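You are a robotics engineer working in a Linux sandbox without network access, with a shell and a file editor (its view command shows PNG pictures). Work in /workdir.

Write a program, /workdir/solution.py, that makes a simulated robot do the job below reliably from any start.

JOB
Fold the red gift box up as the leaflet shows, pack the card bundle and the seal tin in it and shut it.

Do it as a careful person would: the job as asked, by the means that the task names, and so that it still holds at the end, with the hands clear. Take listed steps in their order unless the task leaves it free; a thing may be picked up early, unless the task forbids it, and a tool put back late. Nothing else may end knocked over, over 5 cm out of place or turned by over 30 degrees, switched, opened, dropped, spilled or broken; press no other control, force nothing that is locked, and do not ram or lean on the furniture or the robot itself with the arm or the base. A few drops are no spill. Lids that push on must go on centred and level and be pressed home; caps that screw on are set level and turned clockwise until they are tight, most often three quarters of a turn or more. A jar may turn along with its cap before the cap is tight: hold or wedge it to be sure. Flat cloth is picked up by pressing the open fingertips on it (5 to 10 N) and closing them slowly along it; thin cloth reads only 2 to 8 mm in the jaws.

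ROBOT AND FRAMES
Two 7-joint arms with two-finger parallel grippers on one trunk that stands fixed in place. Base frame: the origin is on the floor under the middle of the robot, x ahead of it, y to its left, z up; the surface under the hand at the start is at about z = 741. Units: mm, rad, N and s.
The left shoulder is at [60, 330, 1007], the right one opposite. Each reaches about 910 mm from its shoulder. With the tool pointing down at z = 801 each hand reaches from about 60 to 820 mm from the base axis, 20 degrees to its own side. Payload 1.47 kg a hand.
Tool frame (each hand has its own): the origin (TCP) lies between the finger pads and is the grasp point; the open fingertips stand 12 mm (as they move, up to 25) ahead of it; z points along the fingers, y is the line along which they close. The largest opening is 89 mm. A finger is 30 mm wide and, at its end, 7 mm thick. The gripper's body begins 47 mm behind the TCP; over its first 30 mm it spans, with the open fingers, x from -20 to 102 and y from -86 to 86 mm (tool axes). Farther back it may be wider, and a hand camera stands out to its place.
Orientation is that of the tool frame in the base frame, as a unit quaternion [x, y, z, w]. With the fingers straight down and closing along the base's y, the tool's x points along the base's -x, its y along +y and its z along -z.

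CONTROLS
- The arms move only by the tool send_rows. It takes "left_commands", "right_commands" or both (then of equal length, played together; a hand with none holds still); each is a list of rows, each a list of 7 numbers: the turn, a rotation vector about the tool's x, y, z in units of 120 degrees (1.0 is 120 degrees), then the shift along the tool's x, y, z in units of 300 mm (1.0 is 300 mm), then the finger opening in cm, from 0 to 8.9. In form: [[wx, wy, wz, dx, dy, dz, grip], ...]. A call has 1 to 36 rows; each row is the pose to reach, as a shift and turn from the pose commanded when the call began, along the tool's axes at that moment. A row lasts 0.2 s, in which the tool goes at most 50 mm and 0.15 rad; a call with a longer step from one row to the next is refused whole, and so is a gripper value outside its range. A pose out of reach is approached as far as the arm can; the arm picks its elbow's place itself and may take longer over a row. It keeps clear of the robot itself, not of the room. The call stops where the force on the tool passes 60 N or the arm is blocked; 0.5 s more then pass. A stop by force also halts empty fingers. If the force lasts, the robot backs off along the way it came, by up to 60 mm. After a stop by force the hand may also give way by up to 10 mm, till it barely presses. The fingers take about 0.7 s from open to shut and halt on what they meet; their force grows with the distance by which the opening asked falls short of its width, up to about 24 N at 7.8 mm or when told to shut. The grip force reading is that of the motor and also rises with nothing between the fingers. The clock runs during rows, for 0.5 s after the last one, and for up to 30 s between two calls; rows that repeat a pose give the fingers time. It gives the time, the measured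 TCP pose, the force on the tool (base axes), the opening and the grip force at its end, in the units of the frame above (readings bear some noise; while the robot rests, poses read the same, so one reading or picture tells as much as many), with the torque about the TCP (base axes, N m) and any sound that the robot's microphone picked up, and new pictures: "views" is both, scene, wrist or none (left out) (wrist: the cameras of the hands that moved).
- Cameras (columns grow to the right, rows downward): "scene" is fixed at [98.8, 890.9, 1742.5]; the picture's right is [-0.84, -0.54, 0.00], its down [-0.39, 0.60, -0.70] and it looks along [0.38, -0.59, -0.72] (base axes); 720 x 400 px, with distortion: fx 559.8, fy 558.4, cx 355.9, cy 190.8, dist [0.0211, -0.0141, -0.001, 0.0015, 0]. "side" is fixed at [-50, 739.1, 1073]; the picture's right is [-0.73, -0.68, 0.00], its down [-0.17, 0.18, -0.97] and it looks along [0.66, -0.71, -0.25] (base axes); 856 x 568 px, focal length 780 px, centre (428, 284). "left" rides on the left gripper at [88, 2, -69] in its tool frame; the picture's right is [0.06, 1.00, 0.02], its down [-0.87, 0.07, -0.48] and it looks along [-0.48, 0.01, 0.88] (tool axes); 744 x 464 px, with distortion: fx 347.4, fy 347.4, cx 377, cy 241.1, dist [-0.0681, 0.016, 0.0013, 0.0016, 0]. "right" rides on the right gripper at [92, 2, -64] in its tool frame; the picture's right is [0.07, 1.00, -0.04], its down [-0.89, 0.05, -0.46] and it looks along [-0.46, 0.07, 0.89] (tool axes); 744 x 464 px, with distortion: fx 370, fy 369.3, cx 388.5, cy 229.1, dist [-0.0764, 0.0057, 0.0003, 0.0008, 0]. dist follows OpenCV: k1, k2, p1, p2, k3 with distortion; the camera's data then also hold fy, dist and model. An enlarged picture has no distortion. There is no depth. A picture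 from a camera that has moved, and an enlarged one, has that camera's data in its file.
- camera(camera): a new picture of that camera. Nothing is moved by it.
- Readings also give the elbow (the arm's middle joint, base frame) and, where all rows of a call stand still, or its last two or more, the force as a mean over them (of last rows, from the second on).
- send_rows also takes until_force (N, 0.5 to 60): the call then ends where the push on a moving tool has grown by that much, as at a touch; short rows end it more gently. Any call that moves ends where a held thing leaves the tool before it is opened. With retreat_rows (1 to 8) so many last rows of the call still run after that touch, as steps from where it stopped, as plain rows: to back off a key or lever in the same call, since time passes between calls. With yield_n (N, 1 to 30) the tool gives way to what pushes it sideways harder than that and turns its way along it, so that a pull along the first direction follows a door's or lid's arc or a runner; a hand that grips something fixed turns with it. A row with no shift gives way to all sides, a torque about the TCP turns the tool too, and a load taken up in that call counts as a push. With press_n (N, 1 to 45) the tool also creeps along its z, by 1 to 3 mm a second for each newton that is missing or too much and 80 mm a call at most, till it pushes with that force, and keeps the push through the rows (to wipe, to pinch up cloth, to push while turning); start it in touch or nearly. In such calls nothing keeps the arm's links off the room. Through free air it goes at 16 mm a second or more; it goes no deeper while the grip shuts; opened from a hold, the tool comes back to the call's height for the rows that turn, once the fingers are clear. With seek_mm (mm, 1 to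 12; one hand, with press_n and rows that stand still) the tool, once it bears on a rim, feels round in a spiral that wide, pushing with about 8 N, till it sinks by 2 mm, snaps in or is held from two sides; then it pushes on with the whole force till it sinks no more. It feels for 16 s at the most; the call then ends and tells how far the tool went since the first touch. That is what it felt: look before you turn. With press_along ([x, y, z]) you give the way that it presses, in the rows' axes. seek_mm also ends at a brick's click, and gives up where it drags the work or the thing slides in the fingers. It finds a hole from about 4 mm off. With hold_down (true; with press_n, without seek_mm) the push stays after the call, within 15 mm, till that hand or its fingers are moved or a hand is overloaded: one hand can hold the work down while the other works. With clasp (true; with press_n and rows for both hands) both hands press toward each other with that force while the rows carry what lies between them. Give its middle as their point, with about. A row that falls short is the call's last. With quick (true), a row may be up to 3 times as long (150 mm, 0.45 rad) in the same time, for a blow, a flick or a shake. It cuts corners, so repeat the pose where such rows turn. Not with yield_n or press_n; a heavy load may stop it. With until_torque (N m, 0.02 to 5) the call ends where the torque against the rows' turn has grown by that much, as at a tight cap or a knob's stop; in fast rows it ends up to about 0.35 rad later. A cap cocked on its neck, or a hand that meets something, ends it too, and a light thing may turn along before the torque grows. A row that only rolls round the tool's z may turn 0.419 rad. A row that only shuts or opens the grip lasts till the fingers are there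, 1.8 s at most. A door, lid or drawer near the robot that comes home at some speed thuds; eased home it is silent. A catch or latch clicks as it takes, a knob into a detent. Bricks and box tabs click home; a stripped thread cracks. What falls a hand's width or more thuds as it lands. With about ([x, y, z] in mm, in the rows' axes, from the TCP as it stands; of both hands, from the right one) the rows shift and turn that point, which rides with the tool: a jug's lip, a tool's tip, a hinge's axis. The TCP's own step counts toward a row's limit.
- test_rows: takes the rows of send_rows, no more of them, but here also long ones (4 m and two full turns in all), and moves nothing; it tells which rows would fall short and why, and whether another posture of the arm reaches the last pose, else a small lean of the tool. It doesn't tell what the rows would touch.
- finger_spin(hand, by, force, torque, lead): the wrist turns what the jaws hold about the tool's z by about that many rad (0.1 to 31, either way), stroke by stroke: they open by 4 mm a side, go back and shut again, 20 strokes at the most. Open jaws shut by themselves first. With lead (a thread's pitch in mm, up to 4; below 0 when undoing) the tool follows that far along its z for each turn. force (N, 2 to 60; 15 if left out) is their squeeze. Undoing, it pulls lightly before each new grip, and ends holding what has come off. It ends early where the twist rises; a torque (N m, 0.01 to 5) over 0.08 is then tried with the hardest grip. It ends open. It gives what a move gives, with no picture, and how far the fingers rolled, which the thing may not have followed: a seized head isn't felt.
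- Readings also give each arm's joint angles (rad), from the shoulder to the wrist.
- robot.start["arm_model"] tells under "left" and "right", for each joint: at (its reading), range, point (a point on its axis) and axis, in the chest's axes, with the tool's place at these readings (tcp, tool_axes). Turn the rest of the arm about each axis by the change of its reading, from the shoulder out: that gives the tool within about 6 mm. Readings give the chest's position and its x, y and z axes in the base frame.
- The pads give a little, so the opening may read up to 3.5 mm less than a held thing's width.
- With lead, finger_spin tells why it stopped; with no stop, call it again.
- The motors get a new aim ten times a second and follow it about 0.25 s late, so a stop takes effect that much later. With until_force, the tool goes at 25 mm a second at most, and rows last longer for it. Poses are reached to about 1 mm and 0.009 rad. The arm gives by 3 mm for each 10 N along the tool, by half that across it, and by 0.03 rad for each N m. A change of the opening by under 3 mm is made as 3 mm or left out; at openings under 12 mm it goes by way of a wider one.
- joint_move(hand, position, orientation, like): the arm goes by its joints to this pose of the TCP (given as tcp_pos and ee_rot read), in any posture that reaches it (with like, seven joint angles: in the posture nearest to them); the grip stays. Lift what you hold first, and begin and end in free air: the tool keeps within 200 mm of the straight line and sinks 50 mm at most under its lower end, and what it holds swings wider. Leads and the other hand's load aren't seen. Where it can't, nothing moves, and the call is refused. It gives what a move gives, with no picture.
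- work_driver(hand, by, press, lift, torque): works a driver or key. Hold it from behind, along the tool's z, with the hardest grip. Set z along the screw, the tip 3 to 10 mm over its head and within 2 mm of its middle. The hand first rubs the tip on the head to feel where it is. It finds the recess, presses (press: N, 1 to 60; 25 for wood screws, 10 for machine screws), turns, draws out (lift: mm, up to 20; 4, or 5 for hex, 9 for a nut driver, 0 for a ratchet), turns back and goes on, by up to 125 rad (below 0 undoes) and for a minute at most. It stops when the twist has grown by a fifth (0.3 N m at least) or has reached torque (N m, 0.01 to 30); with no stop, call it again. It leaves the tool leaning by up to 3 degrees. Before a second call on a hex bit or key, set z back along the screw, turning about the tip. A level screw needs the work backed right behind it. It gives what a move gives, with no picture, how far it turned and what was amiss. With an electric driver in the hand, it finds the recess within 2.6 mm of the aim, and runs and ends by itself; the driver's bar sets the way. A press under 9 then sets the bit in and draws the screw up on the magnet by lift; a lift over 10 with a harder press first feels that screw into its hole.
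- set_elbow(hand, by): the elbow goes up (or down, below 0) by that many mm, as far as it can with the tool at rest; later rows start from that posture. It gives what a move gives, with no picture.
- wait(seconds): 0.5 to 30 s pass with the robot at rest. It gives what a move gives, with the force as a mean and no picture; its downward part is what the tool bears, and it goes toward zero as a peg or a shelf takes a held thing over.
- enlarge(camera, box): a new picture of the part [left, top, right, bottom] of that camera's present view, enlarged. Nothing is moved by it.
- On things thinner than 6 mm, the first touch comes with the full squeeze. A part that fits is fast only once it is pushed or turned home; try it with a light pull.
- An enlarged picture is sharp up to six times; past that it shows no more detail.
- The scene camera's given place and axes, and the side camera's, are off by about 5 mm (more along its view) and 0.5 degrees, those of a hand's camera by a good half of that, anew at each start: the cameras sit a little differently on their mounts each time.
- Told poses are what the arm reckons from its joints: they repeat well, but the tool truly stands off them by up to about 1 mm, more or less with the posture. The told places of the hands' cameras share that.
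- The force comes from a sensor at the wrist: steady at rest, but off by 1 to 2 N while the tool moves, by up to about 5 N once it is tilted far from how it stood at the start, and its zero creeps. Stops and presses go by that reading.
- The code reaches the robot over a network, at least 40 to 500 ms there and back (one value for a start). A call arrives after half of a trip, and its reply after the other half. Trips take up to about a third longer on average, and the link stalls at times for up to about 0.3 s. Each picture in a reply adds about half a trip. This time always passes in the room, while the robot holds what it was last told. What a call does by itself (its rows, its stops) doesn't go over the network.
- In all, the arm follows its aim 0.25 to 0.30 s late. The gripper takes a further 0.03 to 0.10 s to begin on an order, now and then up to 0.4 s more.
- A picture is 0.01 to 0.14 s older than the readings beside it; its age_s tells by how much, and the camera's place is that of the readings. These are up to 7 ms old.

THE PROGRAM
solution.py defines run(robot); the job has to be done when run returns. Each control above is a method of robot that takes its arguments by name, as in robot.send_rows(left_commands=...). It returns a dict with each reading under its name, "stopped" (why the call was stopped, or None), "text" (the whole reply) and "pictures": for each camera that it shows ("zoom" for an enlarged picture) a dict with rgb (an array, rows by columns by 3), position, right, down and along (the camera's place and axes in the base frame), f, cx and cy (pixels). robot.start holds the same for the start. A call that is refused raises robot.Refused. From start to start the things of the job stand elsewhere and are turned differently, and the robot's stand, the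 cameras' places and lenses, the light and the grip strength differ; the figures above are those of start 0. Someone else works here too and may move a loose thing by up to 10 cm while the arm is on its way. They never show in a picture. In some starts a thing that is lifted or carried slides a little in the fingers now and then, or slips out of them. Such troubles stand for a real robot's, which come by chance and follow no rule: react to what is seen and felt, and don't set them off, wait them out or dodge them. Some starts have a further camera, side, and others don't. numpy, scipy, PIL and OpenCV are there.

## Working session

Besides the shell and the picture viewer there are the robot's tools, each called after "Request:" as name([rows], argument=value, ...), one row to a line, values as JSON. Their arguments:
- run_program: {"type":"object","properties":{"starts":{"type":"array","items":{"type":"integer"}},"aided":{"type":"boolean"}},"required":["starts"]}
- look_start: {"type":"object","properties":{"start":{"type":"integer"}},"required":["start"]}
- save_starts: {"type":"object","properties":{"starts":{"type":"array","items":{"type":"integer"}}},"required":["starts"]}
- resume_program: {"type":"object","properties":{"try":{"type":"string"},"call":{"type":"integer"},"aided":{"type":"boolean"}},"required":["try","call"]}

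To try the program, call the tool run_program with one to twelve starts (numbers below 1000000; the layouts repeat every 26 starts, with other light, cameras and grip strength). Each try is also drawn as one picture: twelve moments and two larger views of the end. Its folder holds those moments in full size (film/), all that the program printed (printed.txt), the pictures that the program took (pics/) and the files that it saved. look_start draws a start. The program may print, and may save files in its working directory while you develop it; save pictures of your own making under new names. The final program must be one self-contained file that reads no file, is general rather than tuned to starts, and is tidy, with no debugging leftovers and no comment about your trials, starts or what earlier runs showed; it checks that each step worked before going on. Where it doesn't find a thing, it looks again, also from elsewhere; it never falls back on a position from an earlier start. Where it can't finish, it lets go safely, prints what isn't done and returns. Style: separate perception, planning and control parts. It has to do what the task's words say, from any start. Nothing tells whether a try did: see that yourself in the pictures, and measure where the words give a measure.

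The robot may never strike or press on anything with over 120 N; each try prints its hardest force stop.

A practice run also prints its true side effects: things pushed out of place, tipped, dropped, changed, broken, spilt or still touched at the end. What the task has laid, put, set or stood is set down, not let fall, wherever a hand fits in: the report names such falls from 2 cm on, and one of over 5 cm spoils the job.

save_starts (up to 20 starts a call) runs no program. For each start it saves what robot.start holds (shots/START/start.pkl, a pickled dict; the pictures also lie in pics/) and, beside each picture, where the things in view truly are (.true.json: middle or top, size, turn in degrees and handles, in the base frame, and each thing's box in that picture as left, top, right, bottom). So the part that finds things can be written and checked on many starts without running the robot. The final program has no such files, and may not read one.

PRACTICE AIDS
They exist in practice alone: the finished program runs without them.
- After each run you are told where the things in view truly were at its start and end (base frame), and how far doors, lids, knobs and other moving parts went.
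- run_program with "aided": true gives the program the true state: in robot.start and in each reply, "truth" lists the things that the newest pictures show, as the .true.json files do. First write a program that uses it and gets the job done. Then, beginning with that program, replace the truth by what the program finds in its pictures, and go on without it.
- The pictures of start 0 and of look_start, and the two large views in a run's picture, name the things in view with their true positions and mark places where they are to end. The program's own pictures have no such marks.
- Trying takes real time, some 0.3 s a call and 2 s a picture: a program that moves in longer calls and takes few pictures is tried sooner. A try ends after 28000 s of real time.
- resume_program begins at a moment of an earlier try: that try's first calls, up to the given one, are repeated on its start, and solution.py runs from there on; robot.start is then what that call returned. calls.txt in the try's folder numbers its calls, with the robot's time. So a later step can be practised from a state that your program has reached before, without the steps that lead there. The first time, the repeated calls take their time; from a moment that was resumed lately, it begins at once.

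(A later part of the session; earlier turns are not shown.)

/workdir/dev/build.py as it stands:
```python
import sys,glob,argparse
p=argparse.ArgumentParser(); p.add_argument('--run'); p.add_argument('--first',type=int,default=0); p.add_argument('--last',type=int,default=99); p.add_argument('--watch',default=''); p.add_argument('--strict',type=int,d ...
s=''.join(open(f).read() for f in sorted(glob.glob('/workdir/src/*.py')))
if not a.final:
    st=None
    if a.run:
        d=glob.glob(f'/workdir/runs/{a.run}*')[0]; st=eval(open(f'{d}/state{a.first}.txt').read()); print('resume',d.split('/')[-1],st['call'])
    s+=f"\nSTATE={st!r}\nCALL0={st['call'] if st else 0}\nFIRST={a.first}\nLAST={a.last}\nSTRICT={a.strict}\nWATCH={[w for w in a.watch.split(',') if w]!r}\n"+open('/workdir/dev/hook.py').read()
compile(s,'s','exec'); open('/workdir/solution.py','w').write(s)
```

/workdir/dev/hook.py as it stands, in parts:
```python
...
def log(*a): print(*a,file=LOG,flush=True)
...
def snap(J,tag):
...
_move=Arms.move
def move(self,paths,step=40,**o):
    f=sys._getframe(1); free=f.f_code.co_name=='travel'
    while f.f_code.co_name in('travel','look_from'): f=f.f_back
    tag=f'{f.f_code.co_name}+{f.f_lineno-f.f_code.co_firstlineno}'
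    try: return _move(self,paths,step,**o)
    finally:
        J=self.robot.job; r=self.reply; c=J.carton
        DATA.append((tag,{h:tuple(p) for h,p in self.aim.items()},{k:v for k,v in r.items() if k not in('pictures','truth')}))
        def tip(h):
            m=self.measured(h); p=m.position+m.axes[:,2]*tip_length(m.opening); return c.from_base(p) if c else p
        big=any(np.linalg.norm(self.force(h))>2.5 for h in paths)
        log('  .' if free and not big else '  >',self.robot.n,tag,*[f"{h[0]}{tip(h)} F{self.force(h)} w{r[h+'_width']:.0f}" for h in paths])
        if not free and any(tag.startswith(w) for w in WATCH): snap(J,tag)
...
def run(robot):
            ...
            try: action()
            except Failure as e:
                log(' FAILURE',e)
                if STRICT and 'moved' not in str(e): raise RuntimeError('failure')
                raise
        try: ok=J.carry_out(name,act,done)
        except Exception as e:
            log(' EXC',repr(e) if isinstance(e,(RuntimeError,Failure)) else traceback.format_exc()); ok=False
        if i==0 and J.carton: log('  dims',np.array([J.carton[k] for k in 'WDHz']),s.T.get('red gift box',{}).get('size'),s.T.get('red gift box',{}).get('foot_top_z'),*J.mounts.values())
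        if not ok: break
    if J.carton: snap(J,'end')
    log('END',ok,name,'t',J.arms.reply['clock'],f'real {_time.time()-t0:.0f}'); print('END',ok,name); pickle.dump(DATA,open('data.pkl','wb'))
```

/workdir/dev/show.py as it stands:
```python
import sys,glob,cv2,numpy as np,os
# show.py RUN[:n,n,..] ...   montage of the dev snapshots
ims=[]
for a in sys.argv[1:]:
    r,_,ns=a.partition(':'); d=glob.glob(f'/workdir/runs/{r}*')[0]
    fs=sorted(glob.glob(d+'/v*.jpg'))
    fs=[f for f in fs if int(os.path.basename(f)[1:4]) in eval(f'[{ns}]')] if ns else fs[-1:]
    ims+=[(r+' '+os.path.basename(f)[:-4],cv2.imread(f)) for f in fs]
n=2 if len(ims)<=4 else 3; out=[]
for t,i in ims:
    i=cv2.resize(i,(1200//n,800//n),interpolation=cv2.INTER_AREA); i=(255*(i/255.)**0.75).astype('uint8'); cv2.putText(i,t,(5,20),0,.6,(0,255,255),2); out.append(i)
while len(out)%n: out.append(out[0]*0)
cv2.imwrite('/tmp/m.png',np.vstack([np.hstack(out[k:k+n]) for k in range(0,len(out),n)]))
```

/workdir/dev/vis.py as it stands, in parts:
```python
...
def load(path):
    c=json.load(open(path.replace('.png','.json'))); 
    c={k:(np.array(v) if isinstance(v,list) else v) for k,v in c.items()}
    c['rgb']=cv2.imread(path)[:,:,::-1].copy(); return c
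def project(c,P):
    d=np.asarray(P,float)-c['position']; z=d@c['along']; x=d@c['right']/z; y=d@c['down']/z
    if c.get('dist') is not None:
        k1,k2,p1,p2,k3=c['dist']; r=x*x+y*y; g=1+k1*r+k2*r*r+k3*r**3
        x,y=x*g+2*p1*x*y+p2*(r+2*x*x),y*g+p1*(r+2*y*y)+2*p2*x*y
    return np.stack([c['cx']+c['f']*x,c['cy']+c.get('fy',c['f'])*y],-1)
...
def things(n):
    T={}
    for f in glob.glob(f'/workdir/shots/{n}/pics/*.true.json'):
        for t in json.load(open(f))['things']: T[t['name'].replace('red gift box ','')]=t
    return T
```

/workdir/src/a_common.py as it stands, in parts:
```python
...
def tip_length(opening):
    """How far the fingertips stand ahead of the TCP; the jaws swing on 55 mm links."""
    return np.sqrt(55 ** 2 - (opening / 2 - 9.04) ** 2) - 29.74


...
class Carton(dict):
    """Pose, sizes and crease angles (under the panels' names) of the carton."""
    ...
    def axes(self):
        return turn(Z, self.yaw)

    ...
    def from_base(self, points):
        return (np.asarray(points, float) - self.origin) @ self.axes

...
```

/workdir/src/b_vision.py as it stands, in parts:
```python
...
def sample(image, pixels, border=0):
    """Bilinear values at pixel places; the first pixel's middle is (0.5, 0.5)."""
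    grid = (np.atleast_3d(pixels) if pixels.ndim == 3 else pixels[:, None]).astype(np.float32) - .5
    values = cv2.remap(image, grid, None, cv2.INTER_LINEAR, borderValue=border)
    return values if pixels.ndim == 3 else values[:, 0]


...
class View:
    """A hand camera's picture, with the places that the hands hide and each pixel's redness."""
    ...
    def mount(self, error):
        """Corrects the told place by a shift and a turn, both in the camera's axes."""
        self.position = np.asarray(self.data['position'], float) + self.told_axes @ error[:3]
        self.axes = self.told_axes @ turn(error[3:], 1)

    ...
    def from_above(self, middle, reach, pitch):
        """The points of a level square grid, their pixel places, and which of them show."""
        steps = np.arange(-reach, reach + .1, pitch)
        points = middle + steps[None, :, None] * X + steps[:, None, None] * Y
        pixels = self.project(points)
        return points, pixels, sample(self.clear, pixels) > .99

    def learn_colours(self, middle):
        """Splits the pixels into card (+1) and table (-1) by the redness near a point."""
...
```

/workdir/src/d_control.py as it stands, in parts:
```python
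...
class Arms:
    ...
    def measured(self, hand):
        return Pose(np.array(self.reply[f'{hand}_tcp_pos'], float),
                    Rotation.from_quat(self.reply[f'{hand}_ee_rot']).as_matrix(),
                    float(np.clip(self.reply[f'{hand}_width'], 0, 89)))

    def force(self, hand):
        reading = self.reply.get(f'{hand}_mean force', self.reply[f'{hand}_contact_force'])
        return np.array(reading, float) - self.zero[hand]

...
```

View /tmp/m.png

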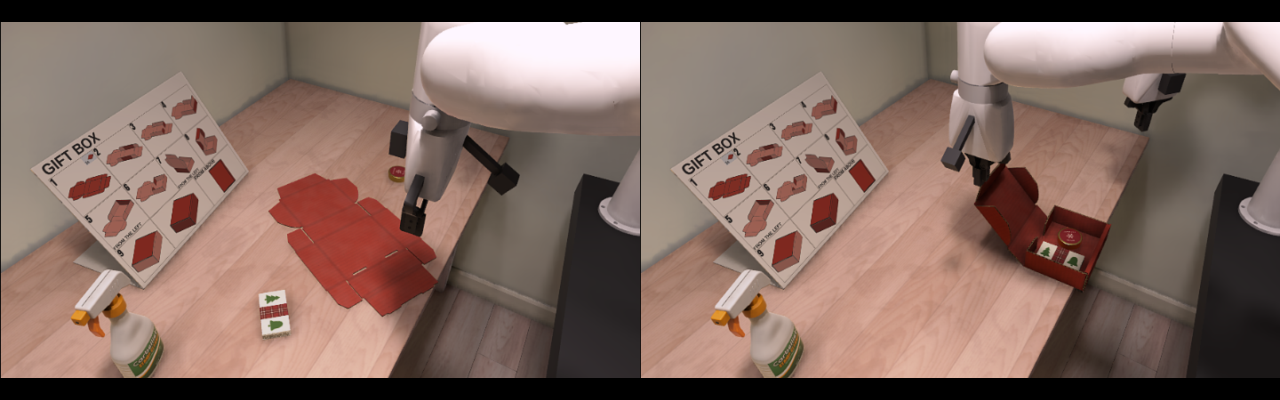

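```bash
cd /workdir && cat dev/vis.py dev/dims.py; python -c "
import cv2,glob,numpy as np,pickle
for run in ('042_start3','042_start6','041_start2'):
  D=pickle.load(open(f'runs/{run}/data.pkl','rb'))
  print(run)
  for t,a,r in D:
    for h in ('left','right'):
      if abs(r[h+'_elbow'][1])>395: print(' ',t,h,r[h+'_tcp_pos'],r[h+'_elbow'])
ims=[]
for n in range(13):
    s=pickle.load(open(f'shots/{n}/start.pkl','rb')); i=s['pictures']['scene']['rgb'][:,:,::-1]; i=cv2.resize(i,(450,250)); cv2.putText(i,str(n),(5,25),0,.8,(0,255,255),2); ims.append(i); print(n,s['left_elbow'],s['right_elbow'])
while len(ims)%4: ims.append(ims[0]*0)
cv2.imwrite('/tmp/m.png',np.vstack([np.hstack(ims[k:k+4]) for k in range(0,len(ims),4)]))
"
```

```text
import json,numpy as np,cv2,glob
def load(path):
    c=json.load(open(path.replace('.png','.json'))); 
    c={k:(np.array(v) if isinstance(v,list) else v) for k,v in c.items()}
    c['rgb']=cv2.imread(path)[:,:,::-1].copy(); return c
def project(c,P):
    d=np.asarray(P,float)-c['position']; z=d@c['along']; x=d@c['right']/z; y=d@c['down']/z
    if c.get('dist') is not None:
        k1,k2,p1,p2,k3=c['dist']; r=x*x+y*y; g=1+k1*r+k2*r*r+k3*r**3
        x,y=x*g+2*p1*x*y+p2*(r+2*x*x),y*g+p1*(r+2*y*y)+2*p2*x*y
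    return np.stack([c['cx']+c['f']*x,c['cy']+c.get('fy',c['f'])*y],-1)
def rect(c,o,ex,ey,xr,yr,s):
    xs=np.arange(xr[0],xr[1],1/s); ys=np.arange(yr[1],yr[0],-1/s)
    P=o+xs[None,:,None]*ex+ys[:,None,None]*ey
    uv=project(c,P).astype(np.float32)
    return cv2.remap(c['rgb'],uv[...,0]-0.5,uv[...,1]-0.5,cv2.INTER_CUBIC)
def things(n):
    T={}
    for f in glob.glob(f'/workdir/shots/{n}/pics/*.true.json'):
        for t in json.load(open(f))['things']: T[t['name'].replace('red gift box ','')]=t
    return T
import sys,os,pickle,glob; sys.path.insert(0,'/workdir/dev')
src=''.join(open(f'/workdir/src/{f}.py').read() for f in ('a_common','b_vision'))
src=src.replace("w + h - 1.5, w - 4.5","w + h + self.get('S',0), w - self.get('G',4.5)").replace("(lid, w - 4.5), (tuck, w - 4.5)","(lid, w - self.get('G',4.5)), (tuck, w - self.get('G',4.5))")
src=src.replace("w + 1)","w + self.get('F',0))").replace("(hem, w - 7), (rim, w - 4)","(hem, w - self.get('I1',7)), (rim, w - self.get('I2',4))").replace("w - 9.5","w - self.get('T1',9.5)").replace("w - 21","w - self.get('T2',21)")
src=src.replace("return self.H - 9.5","return self.H - self.get('FL',9.5)").replace("out + self.flap","out + self.H - self.get('WG',9.5)").replace("self.D - RIM - CARD","self.D - self.get('LL',9.7)")
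src=src.replace("- edges.targets","- edges.targets + BL[0]").replace("        panels = adopt(values).panels().values()","        BL[0]=adopt(values).get('B',0); panels = adopt(values).panels().values()").replace("top - 2)","top - self.get('E',2))").replace("-d - 2 * h - RIM + CARD","-d - 2 * h - RIM + self.get('HM',3)")
src=src.replace(".358 * self.W",".358 * self.W+self.get(\"FE\",0)").replace("h + 6.5","h + self.get(\"BE\",6.5)").replace("w + 3)","w + self.get(\"EG\",3))").replace("d - 3.3","d - self.get(\"PO\",3.3)"); BL=[0]; exec(src); np.set_printoptions(precision=1,suppress=True,linewidth=200)
for run,W,D,H in (('030_start12',149,124,44.2),('030_start2',163,126,44.1),('030_start55',157,130,50.8)):
    fs=sorted(glob.glob(f'runs/{run}/c*.pkl'))[:10]; V=[]
    _,c,M=pickle.load(open(fs[-1],'rb')); c=Carton(c)
    for f in fs:
        q,_,_=pickle.load(open(f,'rb')); h,=q['pictures']; q['pictures'][h]['rgb']=cv2.imdecode(q['pictures'][h]['rgb'],1); v=View(q,h); v.learn_colours(c.origin); V.append(v)
    ex=dict(S=0,G=3.5,F=2,I1=6,I2=3,T1=8,T2=20,FL=9.5,WG=9.5,LL=9,E=2,HM=3,FE=0,BE=6.5,EG=3,PO=3.3)
    for B in (1e-3,):
        c2,sh=fit_edges(c.but(dict(W=W,D=D,H=H,B=0,**ex)),V,dict(x=30,y=30,yaw=10,B=B,**{k:4 for k in ex}),M,(5,3,3))
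        print(run,round(sh,2),{k:round(float(c2[k]),1) for k in ['H','B',*ex]})
    c2,sh=fit_edges(c.but(dict(B=0,S=-1.5,F=1)),V,dict(x=30,y=30,yaw=10,H=5,B=1,W=9,D=9),M,(5,3,3)); print('   ',round(sh,2),{k:round(float(c2[k]),1) for k in 'WDHB'})
042_start3
  measure_blank+2 left [430.0, 171.6, 1033.4] [74.0, 407.1, 1293.9]
  measure_blank+2 right [423.4, -186.2, 1066.5] [58.9, -407.9, 1294.0]
  overview+1 left [379.8, 110.3, 1033.3] [71.0, 404.9, 1295.0]
  overview+1 right [379.8, -110.0, 1033.6] [61.9, -395.1, 1298.1]
  survey+6 left [367.8, 72.9, 982.5] [121.0, 416.0, 1285.1]
  hold+4 left [368.2, 73.2, 982.7] [121.0, 416.1, 1285.9]
  hold+6 left [367.7, 73.2, 983.0] [121.0, 416.1, 1285.9]
  survey+6 left [387.5, 74.2, 982.2] [124.1, 403.8, 1287.8]
  survey+6 left [388.5, 73.7, 982.6] [124.0, 403.0, 1287.9]
  hold+4 left [388.7, 73.8, 982.7] [124.0, 403.0, 1287.9]
  hold+6 left [388.2, 73.9, 982.9] [124.0, 403.0, 1287.9]
  pack+5 right [399.6, -229.2, 999.9] [12.0, -403.0, 1291.9]
  seek+8 left [659.7, 280.8, 996.7] [251.0, 401.1, 1224.1]
  seek+8 right [399.7, -229.0, 1000.1] [12.0, -403.0, 1291.9]
  pick+6 left [645.4, 280.7, 855.1] [264.2, 444.9, 1191.1]
  pick+6 right [399.6, -229.0, 1000.1] [12.0, -403.0, 1291.9]
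  pick+10 left [644.6, 281.3, 754.8] [291.1, 451.1, 1151.0]
  pick+10 right [399.6, -229.0, 1000.1] [12.0, -403.0, 1291.9]
  pick+11 left [644.3, 281.5, 762.6] [288.0, 450.9, 1155.0]
  pick+11 right [399.7, -229.1, 1000.1] [12.0, -403.0, 1291.9]
  pack+12 right [399.6, -229.1, 1000.1] [12.0, -403.0, 1291.9]
  pack+15 right [399.6, -229.0, 1000.1] [12.0, -403.0, 1291.9]
  pack+20 right [399.6, -229.0, 1000.1] [12.0, -403.0, 1291.9]
  survey+6 left [339.8, 68.3, 982.9] [107.8, 422.1, 1286.2]
  pack+5 left [399.4, 229.5, 999.9] [133.2, 555.0, 1188.1]
  seek+8 left [399.3, 229.7, 999.7] [133.2, 555.0, 1188.1]
  pick+6 left [399.3, 229.7, 999.6] [133.2, 555.0, 1188.1]
  pick+10 left [399.3, 229.7, 999.6] [133.2, 555.0, 1188.1]
  pick+11 left [399.3, 229.7, 999.6] [133.2, 555.0, 1188.1]
  pack+12 left [399.3, 229.7, 999.7] [133.2, 555.0, 1188.1]
  pack+15 left [399.3, 229.7, 999.6] [133.2, 555.0, 1188.1]
  pack+20 left [399.3, 229.6, 999.7] [133.2, 555.0, 1188.1]
  survey+6 left [340.4, 68.1, 982.8] [107.9, 421.1, 1286.1]
  shut+13 right [380.7, -209.2, 981.1] [28.9, -441.2, 1282.0]
042_start6
  measure_blank+2 left [415.5, 203.5, 1075.6] [61.0, 437.1, 1285.2]
  overview+1 left [379.9, 110.0, 1033.1] [72.0, 404.0, 1294.9]
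  slide_blank+10 left [321.0, 119.4, 881.3] [69.1, 412.0, 1293.0]
  prise+20 right [316.8, -125.6, 821.3] [107.9, -402.1, 1292.0]
041_start2
  pack+5 right [399.0, -230.3, 999.1] [13.0, -408.9, 1289.9]
  seek+8 right [399.0, -230.1, 999.1] [12.9, -408.1, 1289.9]
  pick+6 right [398.9, -230.2, 999.0] [12.9, -408.1, 1289.9]
  pick+10 right [399.0, -230.1, 999.1] [12.9, -408.1, 1289.9]
  pick+11 right [399.0, -230.1, 999.1] [12.9, -408.1, 1289.9]
  pack+12 right [399.2, -230.2, 998.9] [13.9, -408.2, 1290.2]
  pack+15 right [399.2, -230.0, 999.0] [13.9, -408.2, 1290.2]
  pack+20 right [399.3, -230.0, 998.9] [13.9, -408.2, 1290.2]
  survey+6 left [340.2, 79.6, 980.7] [96.0, 424.0, 1286.8]
  pack+5 left [399.5, 230.3, 998.1] [124.0, 550.0, 1196.9]
  seek+8 left [400.0, 230.4, 998.4] [124.0, 550.0, 1196.9]
  pick+6 left [400.0, 230.4, 998.4] [124.0, 550.0, 1196.9]
  pick+10 left [400.0, 230.4, 998.4] [124.0, 550.0, 1196.9]
  pick+11 left [400.0, 230.4, 998.4] [124.0, 550.0, 1196.9]
  pack+12 left [400.0, 230.5, 998.4] [123.0, 550.2, 1196.8]
  pack+15 left [400.0, 230.5, 998.4] [123.0, 550.2, 1196.8]
  pack+20 left [400.0, 230.4, 998.4] [123.0, 550.2, 1196.8]
  survey+6 left [340.1, 79.4, 981.4] [98.0, 425.1, 1286.0]
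0 [77.0, 409.8, 1293.1] [63.3, -403.1, 1296.0]
1 [61.0, 436.9, 1285.0] [72.1, -383.8, 1300.1]
2 [86.1, 437.0, 1283.0] [39.1, -449.0, 1279.0]
3 [75.1, 407.1, 1294.1] [58.9, -407.9, 1294.0]
4 [76.8, 324.1, 1303.9] [95.9, -499.1, 1249.0]
5 [73.0, 340.8, 1303.9] [105.1, -483.0, 1258.0]
6 [61.0, 437.1, 1285.2] [72.0, -378.0, 1301.1]
7 [206.0, 500.9, 1202.0] [181.0, -513.0, 1207.9]
8 [72.0, 416.9, 1292.0] [71.8, -382.0, 1300.0]
9 [-10.0, 421.0, 1282.0] [99.0, -304.1, 1300.9]
10 [67.1, 425.8, 1288.9] [61.1, -403.1, 1295.1]
11 [51.1, 354.1, 1303.9] [41.1, -445.0, 1280.9]
12 [117.0, 311.9, 1299.0] [130.0, -444.0, 1273.2]
```

View /tmp/m.png

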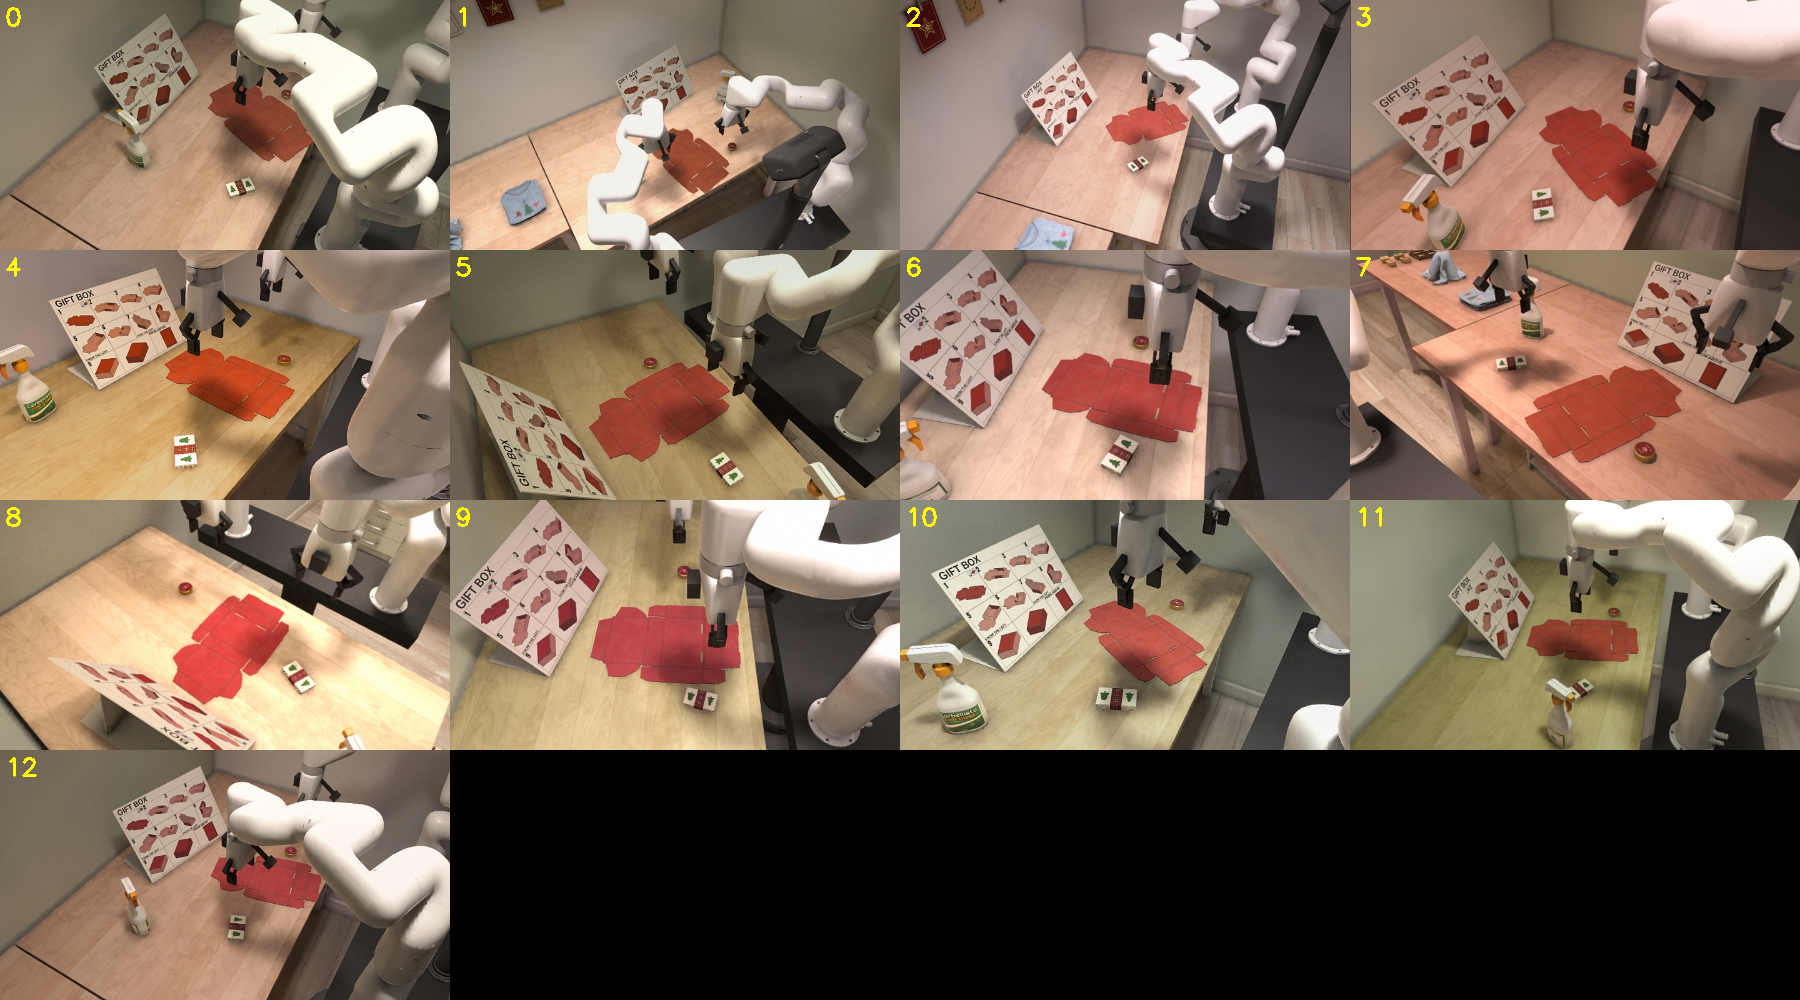

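```bash
cd /workdir && cat > /tmp/t.py <<'E'
import sys,pickle,cv2,numpy as np; sys.path.insert(0,'dev')
from vis import *
ims=[]
for n in range(13):
    T=things(n); z=T['red gift box']['foot_top_z'][0]
    acc=[]
    xs=np.arange(1100,0,-3.); ys=np.arange(500,-850,-3.)
    P=np.stack(np.broadcast_arrays(xs[:,None],ys[None,:],z),-1)
    for m in (n,n+26,n+52):
        try: s=pickle.load(open(f'shots/{m}/start.pkl','rb'))
        except: continue
        for cam in ('scene',):
            c={k:np.array(v) for k,v in s['pictures'][cam].items()}
            uv=project(c,P).astype('float32'); acc.append(cv2.remap(c['rgb'][:,:,::-1].copy(),uv[...,0],uv[...,1],1))
    i=acc[0]
    for a in acc[1:]: i=np.where(i.sum(2,keepdims=True)==0,a,i)
    i=i.copy()
    for x in range(100,1100,100): 
        for y in range(-800,500,100): cv2.circle(i,(int((500-y)/3),int((1100-x)/3)),2 if (y==0 or x==400) else 1,(255,255,0),-1)
    cv2.putText(i,str(n),(5,25),0,.8,(0,255,255),2); ims.append(i)
    print(n,T['red gift box']['centre'],T['red gift box']['yaw']+90,[(k,v['centre'],v['yaw']) for k,v in T.items() if 'leaf' in k or 'table' in k])
while len(ims)%5: ims.append(ims[0]*0)
cv2.imwrite('/tmp/m.png',cv2.resize(np.vstack([np.hstack(ims[k:k+5]) for k in range(0,len(ims),5)]),None,fx=.85,fy=.85,interpolation=3))
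E
python /tmp/t.py
```

```text
0 [456.0, 4.0, 743.0] -18.0 []
1 [486.0, -21.0, 738.0] 16.0 []
2 [489.0, -80.0, 733.0] 46.0 []
3 [579.0, 41.0, 735.0] -28.0 []
4 [460.0, -79.0, 738.0] -4.0 []
5 [469.0, -49.0, 739.0] 5.0 []
6 [453.0, 1.0, 749.0] -10.0 []
7 [516.0, -67.0, 747.0] -20.0 []
8 [483.0, 6.0, 734.0] 2.0 []
9 [446.0, 96.0, 746.0] -2.0 []
10 [508.0, -7.0, 733.0] -18.0 []
11 [431.0, -42.0, 735.0] 11.0 []
12 [495.0, -60.0, 740.0] 17.0 []
```

View /tmp/m.png

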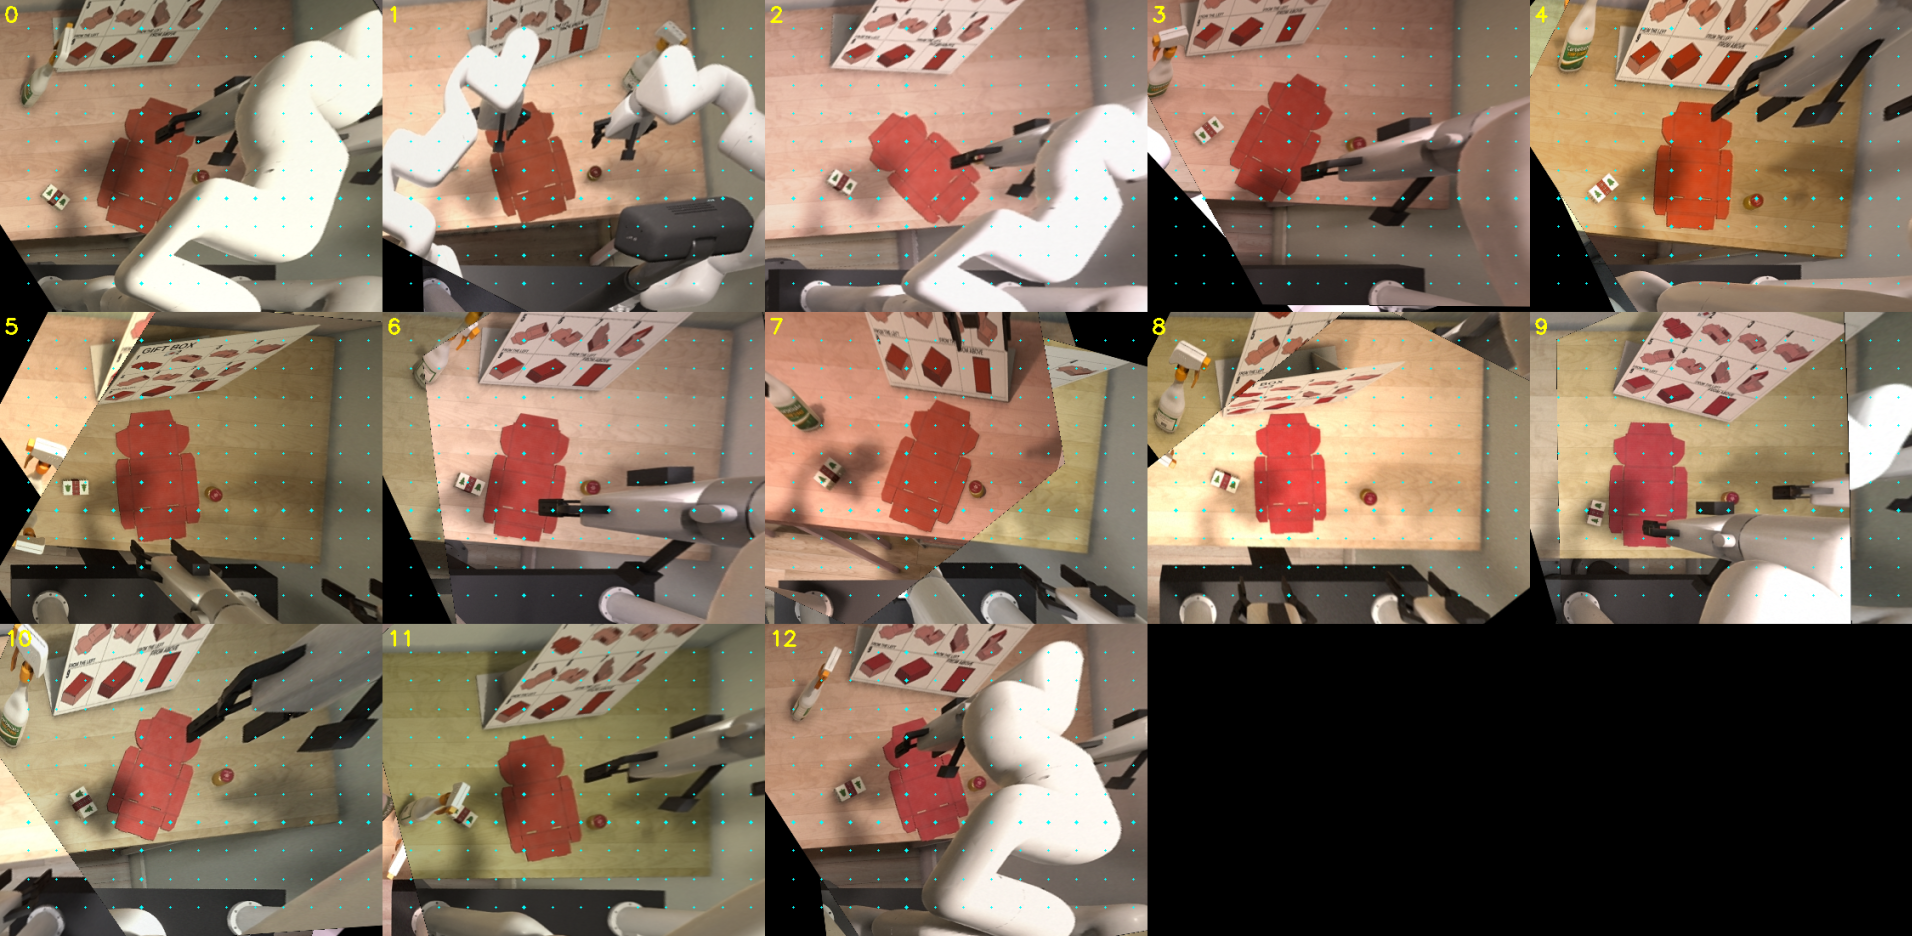

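```bash
cd /workdir && cat > dev/ld.py <<'E'
import pickle,glob
exec(''.join(open(f'/workdir/src/{f}.py').read() for f in ('a_common','b_vision','c_plan'))); np.set_printoptions(precision=1,suppress=True,linewidth=200)
def load(f,mounts=None,middle=None):
    q,c,M=pickle.load(open(f,'rb')); h,=q['pictures']; q['pictures'][h]['rgb']=cv2.imdecode(q['pictures'][h]['rgb'],1); v=View(q,h); v.mount((mounts or M)[h]); c=Carton(c)
    v.learn_colours(middle if middle is not None else c.origin); v.q=q; return v,c,M
E
cat > /tmp/t.py <<'E'
exec(open('/workdir/dev/ld.py').read())
rows=[]
for run in ('042_start3','042_start6','042_start12','030_start55'):
    fs=sorted(glob.glob(f'runs/{run}/c*.pkl'))[:10]; _,c,M=load(fs[-1]); row=[]
    for f in [fs[i] for i in (0,2,3,4,5,6)]:
        v,_,_=load(f,M,c.origin); P,px,sh=v.from_above(np.array([380,0,c.z]),250,1.6); i=sample(v.rgb,px)[::-1,::-1].transpose(1,0,2)[:,:,::-1].astype('uint8').copy()
        for x in (300,400): cv2.circle(i,(156,int((630-x)/1.6)),2,(255,255,0),-1)
        row.append(i)
    rows.append(np.hstack(row))
cv2.imwrite('/tmp/m.png',np.vstack(rows))
E
python /tmp/t.py
```

```text
(no output)
```

View /tmp/m.png

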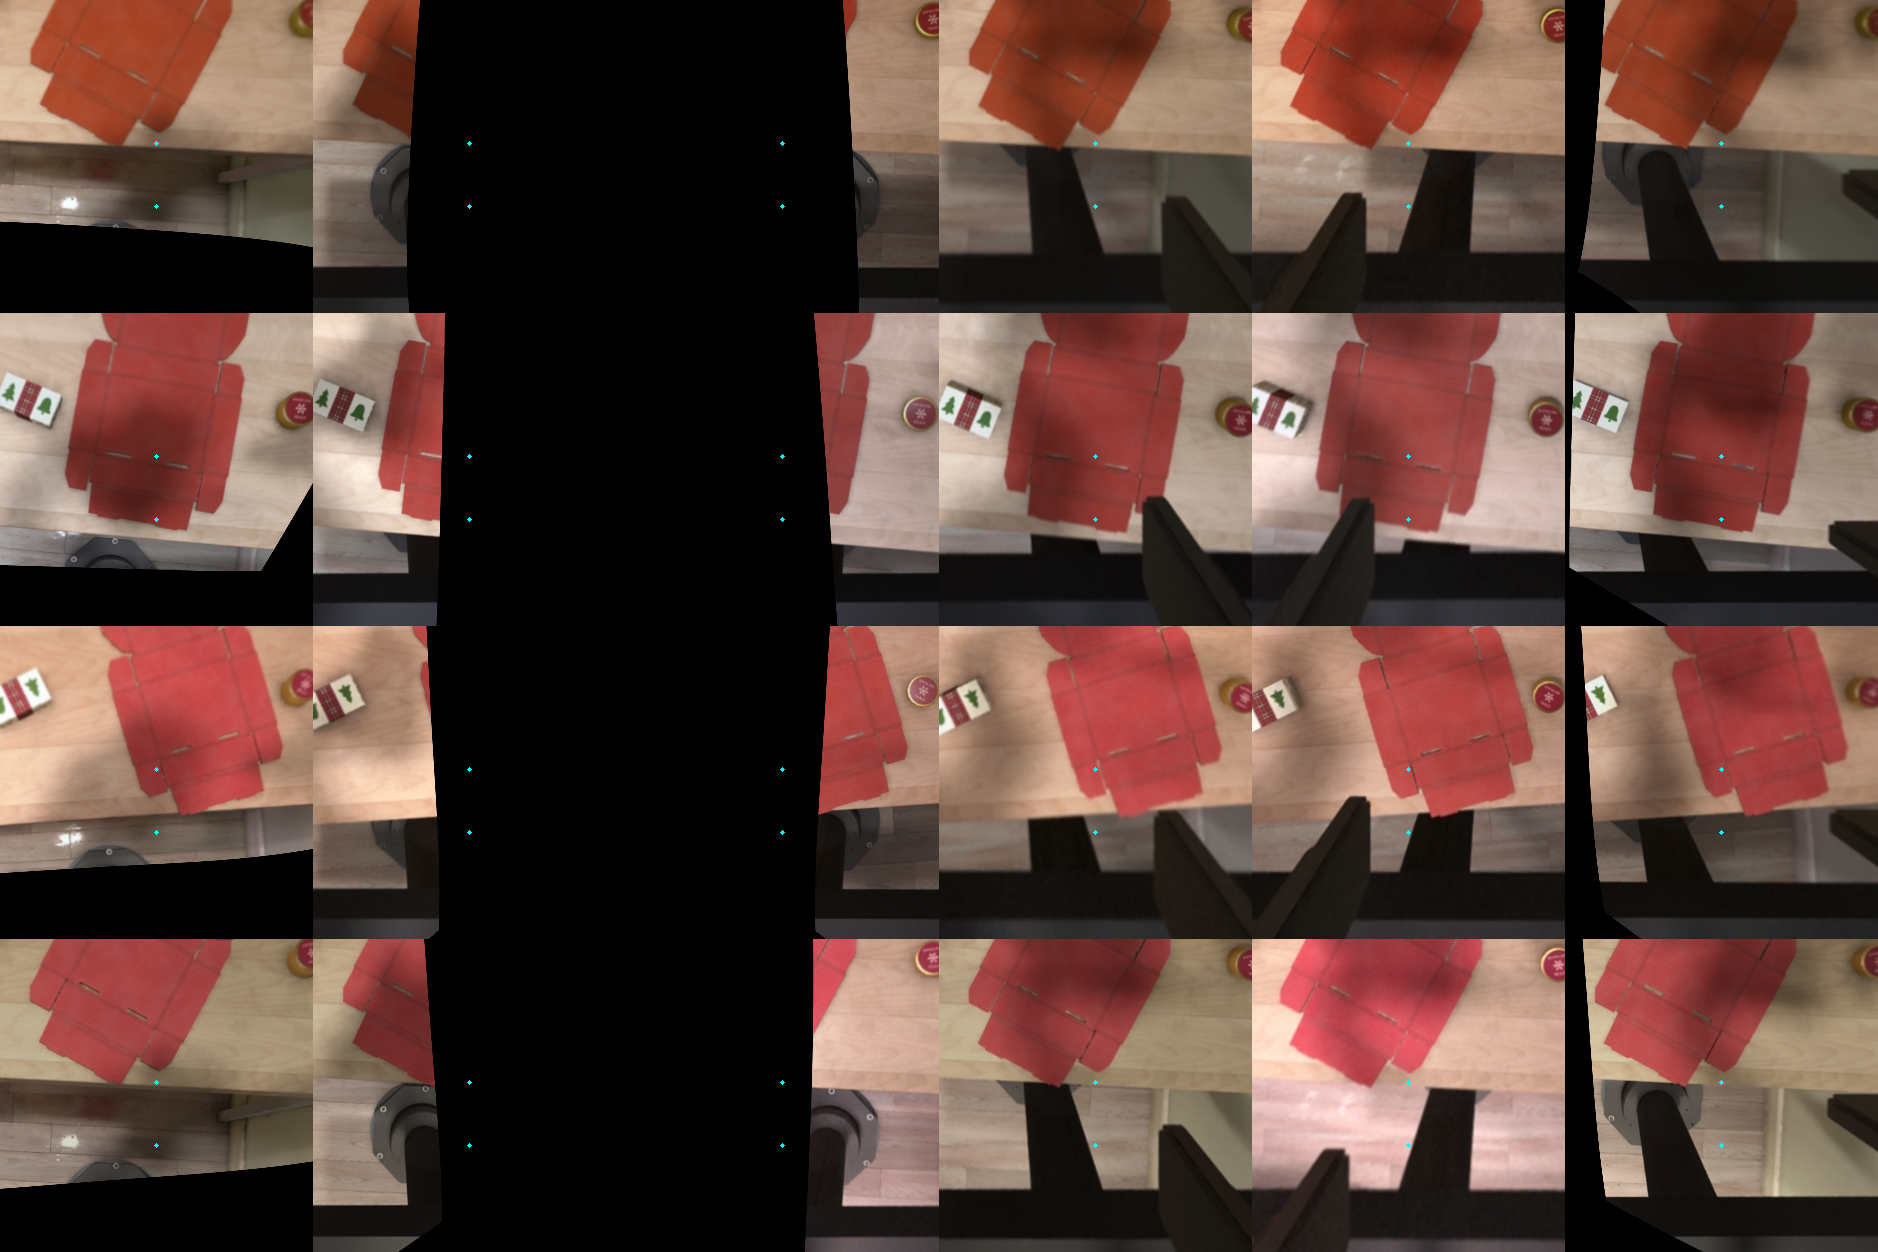

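```bash
cd /workdir && python - <<'E'
s=open('dev/hook.py').read()
s=s.replace("""    try: return _move(self,paths,step,**o)
""","""    if tag in SPLIT and max(map(len,paths.values()))>SPLIT[tag]:
        k=SPLIT[tag]
        for i in range(0,max(map(len,paths.values())),k):
            _move(self,{h:p[i:i+k] or p[-1:] for h,p in paths.items()},step,**o); J=self.robot.job
            log('  >',self.robot.n,tag,i,*[f"{h[0]}{J.carton.from_base(self.measured(h).position+self.measured(h).axes[:,2]*tip_length(self.measured(h).opening))} F{self.force(h)} w{self.reply[h+'_width']:.0f}" for h in paths]); snap(J,tag)
        return False
    try: return _move(self,paths,step,**o)
""")
open('dev/hook.py','w').write(s)
s=open('dev/build.py').read()
s=s.replace("p.add_argument('--strict'","p.add_argument('--split',default=''); p.add_argument('--strict'").replace("STRICT={a.strict}\\n","STRICT={a.strict}\\nSPLIT={ {w.split(':')[0]:int(w.split(':')[1]) for w in a.split.split(',') if w}!r}\\n")
open('dev/build.py','w').write(s)
E
python dev/build.py --run 042_start6 --first 7 --last 7 --split roll_front+5:2
```

```text
resume 042_start6 82
```

Request:
resume_program(try="042_start6", call=82, aided=true)

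```text
start 6: the program ran to its end; ended at 217 s after 38 calls; force stops 0; side effects: none; picture: runs/043_start6/film.png
truly, at the start (base frame, mm): red gift box middle [453.0, 1.0, 749.0], turned -100.0 degrees; card bundle middle [483.0, 199.0, 756.0], turned -112.0 degrees; red gift box inside top [455.0, 1.0, 750.0], turned -100.0 degrees; seal tin middle [469.0, -218.0, 755.0], turned -97.0 degrees; red gift box right side middle [434.0, -104.0, 749.0], turned to 0.0 degrees (shut 90.0, open 0.0); red gift box right back ear middle [520.0, -120.0, 749.0], turned to 0.0 degrees (shut 90.0, open 0.0); red gift box right front ear middle [342.0, -88.0, 749.0], turned to -0.0 degrees (shut 90.0, open 0.0); red gift box left front ear middle [381.0, 123.0, 749.0], turned to -0.0 degrees (shut 90.0, open 0.0); red gift box left side middle [472.0, 107.0, 749.0], turned to 0.0 degrees (shut 90.0, open 0.0); red gift box right lid wing middle [607.0, -125.0, 749.0], turned to 0.0 degrees (shut 90.0, open 0.0); red gift box back wall middle [540.0, -14.0, 749.0], turned to -0.0 degrees (shut 90.0, open 0.0); red gift box front wall middle [366.0, 17.0, 749.0], turned to -0.0 degrees (shut 90.0, open 0.0); red gift box wall top middle [341.0, 22.0, 749.0], turned to -0.0 degrees (shut 90.0, open 0.0); red gift box left back ear middle [558.0, 91.0, 749.0], turned to 0.0 degrees (shut 90.0, open 0.0); red gift box inner wall middle [317.0, 26.0, 749.0], turned to 0.0 degrees (shut 90.0, open 0.0); red gift box lid middle [622.0, -29.0, 749.0], turned to -0.0 degrees (shut 90.0, open 0.0)
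truly, at the end (base frame, mm): red gift box middle [448.0, -21.0, 749.0], turned -91.0 degrees; card bundle middle [483.0, 199.0, 756.0], turned -112.0 degrees; red gift box inside top [449.0, -21.0, 750.0], turned -91.0 degrees; seal tin middle [469.0, -218.0, 755.0], turned -97.0 degrees; red gift box right back ear middle [533.0, -114.0, 771.0], turned to -11.9 degrees (shut 90.0, open 0.0); red gift box left back ear middle [537.0, 67.0, 771.0], turned to -11.0 degrees (shut 90.0, open 0.0); red gift box right lid wing middle [619.0, -122.0, 749.0], turned to 0.0 degrees (shut 90.0, open 0.0); red gift box left lid wing middle [624.0, 72.0, 749.0], turned to 0.1 degrees (shut 90.0, open 0.0); red gift box lid middle [619.0, -25.0, 749.0], turned to 0.2 degrees (shut 90.0, open 0.0); red gift box back wall middle [536.0, -23.0, 749.0], turned to -0.2 degrees (shut 90.0, open 0.0); red gift box right side middle [446.0, -107.0, 771.0], turned to 89.5 degrees (shut 90.0, open 0.0); red gift box left side middle [449.0, 64.0, 771.0], turned to 89.5 degrees (shut 90.0, open 0.0); red gift box lid flap middle [697.0, -27.0, 749.0], turned to 0.0 degrees (shut 90.0, open 0.0); red gift box wall top middle [384.0, -20.0, 793.0], turned to 92.3 degrees (shut 90.0, open 0.0); red gift box right front ear middle [383.0, -75.0, 771.0], turned to 89.6 degrees (shut 90.0, open 0.0); red gift box left front ear middle [386.0, 35.0, 771.0], turned to 89.6 degrees (shut 90.0, open 0.0)
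truly, parts that move: red gift box right side turns from 90 (shut) to 0 (open) degrees: 0 at the start, 0 to 145.5 on the way, 89.5 at the end; red gift box right back ear turns from 90 (shut) to 0 (open) degrees: 0 at the start, -26.7 to 0 on the way, -11.9 at the end; red gift box right front ear turns from 90 (shut) to 0 (open) degrees: -0 at the start, -26.7 to 153.8 on the way, 89.6 at the end; red gift box left front ear turns from 90 (shut) to 0 (open) degrees: -0 at the start, -25.3 to 155.9 on the way, 89.6 at the end; red gift box left side turns from 90 (shut) to 0 (open) degrees: 0 at the start, 0 to 145 on the way, 89.5 at the end; red gift box right lid wing turns from 90 (shut) to 0 (open) degrees: 0 at the start, 0 to 0 on the way, 0 at the end; red gift box back wall turns from 90 (shut) to 0 (open) degrees: -0 at the start, -0.3 to 0.3 on the way, -0.2 at the end; red gift box front wall turns from 90 (shut) to 0 (open) degrees: -0 at the start, -0 to 92.3 on the way, 89.7 at the end
END True the left back ear
```

```bash
cd /workdir && cut -c1-150 runs/043*/log.txt; python dev/show.py 043:88,90,92,94,96,98; python - <<'E'
import pickle
for run in ('042_start6','042_start3','042_start12'):
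  D=pickle.load(open(f'/workdir/runs/{run}/data.pkl','rb'))
  for t,a,r in D:
    if t=='roll_front+5': print(r['text'][:900] if run=='042_start6' else (r['left_contact_force'],r['right_contact_force']))
E
```

```text
== 7 the inner wall call 82 t 166.2 real 0
  . 83 hold+4 r[ 50.6 -43.2  76.9] F[ 0.4  0.7 -0.5] w0
  > 85 hold+6 r[ 50.7 -42.9   6.7] F[ 0.   0.3 19.5] w0
  > 86 roll_front+5 0 l[-168.4   50.5   24.8] F[-0.1 -0.1  0. ] w0
  # 88 box[447.9 -21.   -0.8] err[-1.1  1.   0.2] fw=31 ls=82 lfe=88 lbe=-11 rs=82 rfe=87 rbe=-12
  > 89 roll_front+5 2 l[-153.6   50.5   50.6] F[-2.6  0.5  1.2] w0
  # 90 box[447.9 -21.   -0.8] err[-1.1  1.   0.2] fw=38
  > 91 roll_front+5 4 l[-131.1   50.4   70.5] F[-1.8 -0.2  0.9] w0
  # 92 box[447.9 -21.   -0.8] err[-1.1  1.   0.2] fw=54 wt=4 iw=3
  > 93 roll_front+5 6 l[-104.3   50.2   81.8] F[-1.6  0.3  0.2] w0
  # 94 box[447.9 -21.   -0.8] err[-1.1  1.   0.2] fw=69 iw=6
  > 95 roll_front+5 8 l[-77.3  50.1  85. ] F[-1.4  0.6 -0.5] w0
  # 96 box[447.9 -21.   -0.8] err[-1.1  1.   0.2] fw=86
  > 97 roll_front+5 10 l[-63.2  50.4  85.7] F[-2.4  0.9 -0.3] w0
  # 98 box[447.9 -21.   -0.8] err[-2.1  1.   0.2] fw=91 wt=10 lfe=92 rfe=92
  > 99 roll_front+5 12 l[-48.5  50.5  80.8] F[-1.6  0.8  2.4] w0
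  # 100 box[447.9 -21.   -0.8] err[-2.1 -0.   1.2] wt=19 iw=13 lfe=106 rfe=106
  > 101 roll_front+5 14 l[-39.3  50.1  73.2] F[-2.4  0.7  3.5] w0
  # 102 box[447.9 -21.   -0.8] err[-2.1 -0.   1.2] wt=35
  > 103 roll_front+5 16 l[-31.9  50.3  61.6] F[-0.8  0.8  3.6] w0
  # 104 box[447.9 -21.   -0.8] err[-2.1  1.   1.2] wt=56
  > 105 roll_front+5 18 l[-30.3  50.   57.5] F[-2.7  1.6  8.3] w0
  # 106 box[447.9 -21.   -0.8] err[-2.1  1.   1.2] wt=59 iw=18
  . 107 roll_front+6 r[-54.7 -49.9  62.5] F[-0.1 -0.1  0.4] w41
  > 108 roll_front+8 r[-57.1 -49.6  25.8] F[1.2 0.8 2.1] w20 l[-31.3  50.2  33.1] F[0.1 0.2 0.1] w0
  > 109 roll_front+11 l[-51.4  50.6   7.7] F[-0.   0.2  0.1] w31
  > 110 roll_front+12 r[-52.3 -49.6   8.8] F[ 0.9 -0.1 -0.2] w31
  > 111 roll_front+13 r[-62.4 -50.    7.7] F[ 2.  -0.7 -1.3] w9 l[-62.   49.9   6.8] F[-1.8  0.7  0.8] w9
  . 112 roll_front+14 l[-60.9  19.2  59.1] F[0.1 0.1 0.2] w0
  > 113 roll_front+16 l[-60.6  18.5  50.5] F[-0.9  0.8 22.7] w0
  ! 114 heard: click, click
  > 114 roll_front+17 r[-62.6 -49.6   9.7] F[ 0.4  0.  -0.1] w12
  > 115 roll_front+18 l[-60.   18.6  48.5] F[ 2.5 -0.3 36.5] w0
  > 116 roll_front+19 r[-62.9 -50.   72.6] F[ 0.   0.2 -0.4] w43
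  . 117 survey+6 l[149.1  74.6 225.9] F[ 0.  -0.1 -0.1] w0 r[149.3 -73.8 225. ] F[ 0.  -0.6  0.1] w0
 S 119 share 0.85 box[446.6 -19.9  -1.2] err[-1.4  1.1 -0.2] wt=92(90) ls=90(90) lfe=90(89) rs=90(88) rfe=90(78)
  # 120 box[446.6 -19.9  -1.2] err[-1.4  1.1 -0.2]
END True the left back ear t 216.5 real 100
clock: 177.0
left_tcp_pos: [416.7, 34.5, 826.3]
left_ee_rot: [0.708, 0.7, -0.069, 0.066]
left_contact_force: [-0.1, 0.1, 0.1]
left_moment: [-0.01, -0.02, 0.01]
left_width: 0.0
left_gripper_force: 21.8
left_joint angles: [2.658, -0.326, -2.026, 2.353, -0.255, 0.548, 2.367]
left_elbow: [184.8, 342.0, 1277.1]
right_tcp_pos: [498.4, -71.1, 777.1]
right_ee_rot: [-0.696, 0.706, 0.088, 0.091]
right_contact_force: [0.0, 0.9, 19.7]
right_moment: [-0.25, 0.17, 0.03]
right_width: 0.0
right_gripper_force: 22.2
right_joint angles: [1.244, 0.545, -0.801, 2.128, 0.99, 0.733, 1.332]
right_elbow: [153.9, -169.1, 1238.9]
left joints allow a turn about the tool's z of: [6.109, -0.873]
chest position: [-0.3, 0.1, 1006.9]
chest axes: [[1.0, 0.0, 0.0004], [0.0, 1.0, -0.0001], [-0.0004, 0.0001, 1.0]]
([0.7, 0.9, 3.9], [0.9, -1.2, 17.8])
([0.8, -0.6, 19.8], [-2.9, -1.7, 6.1])
```

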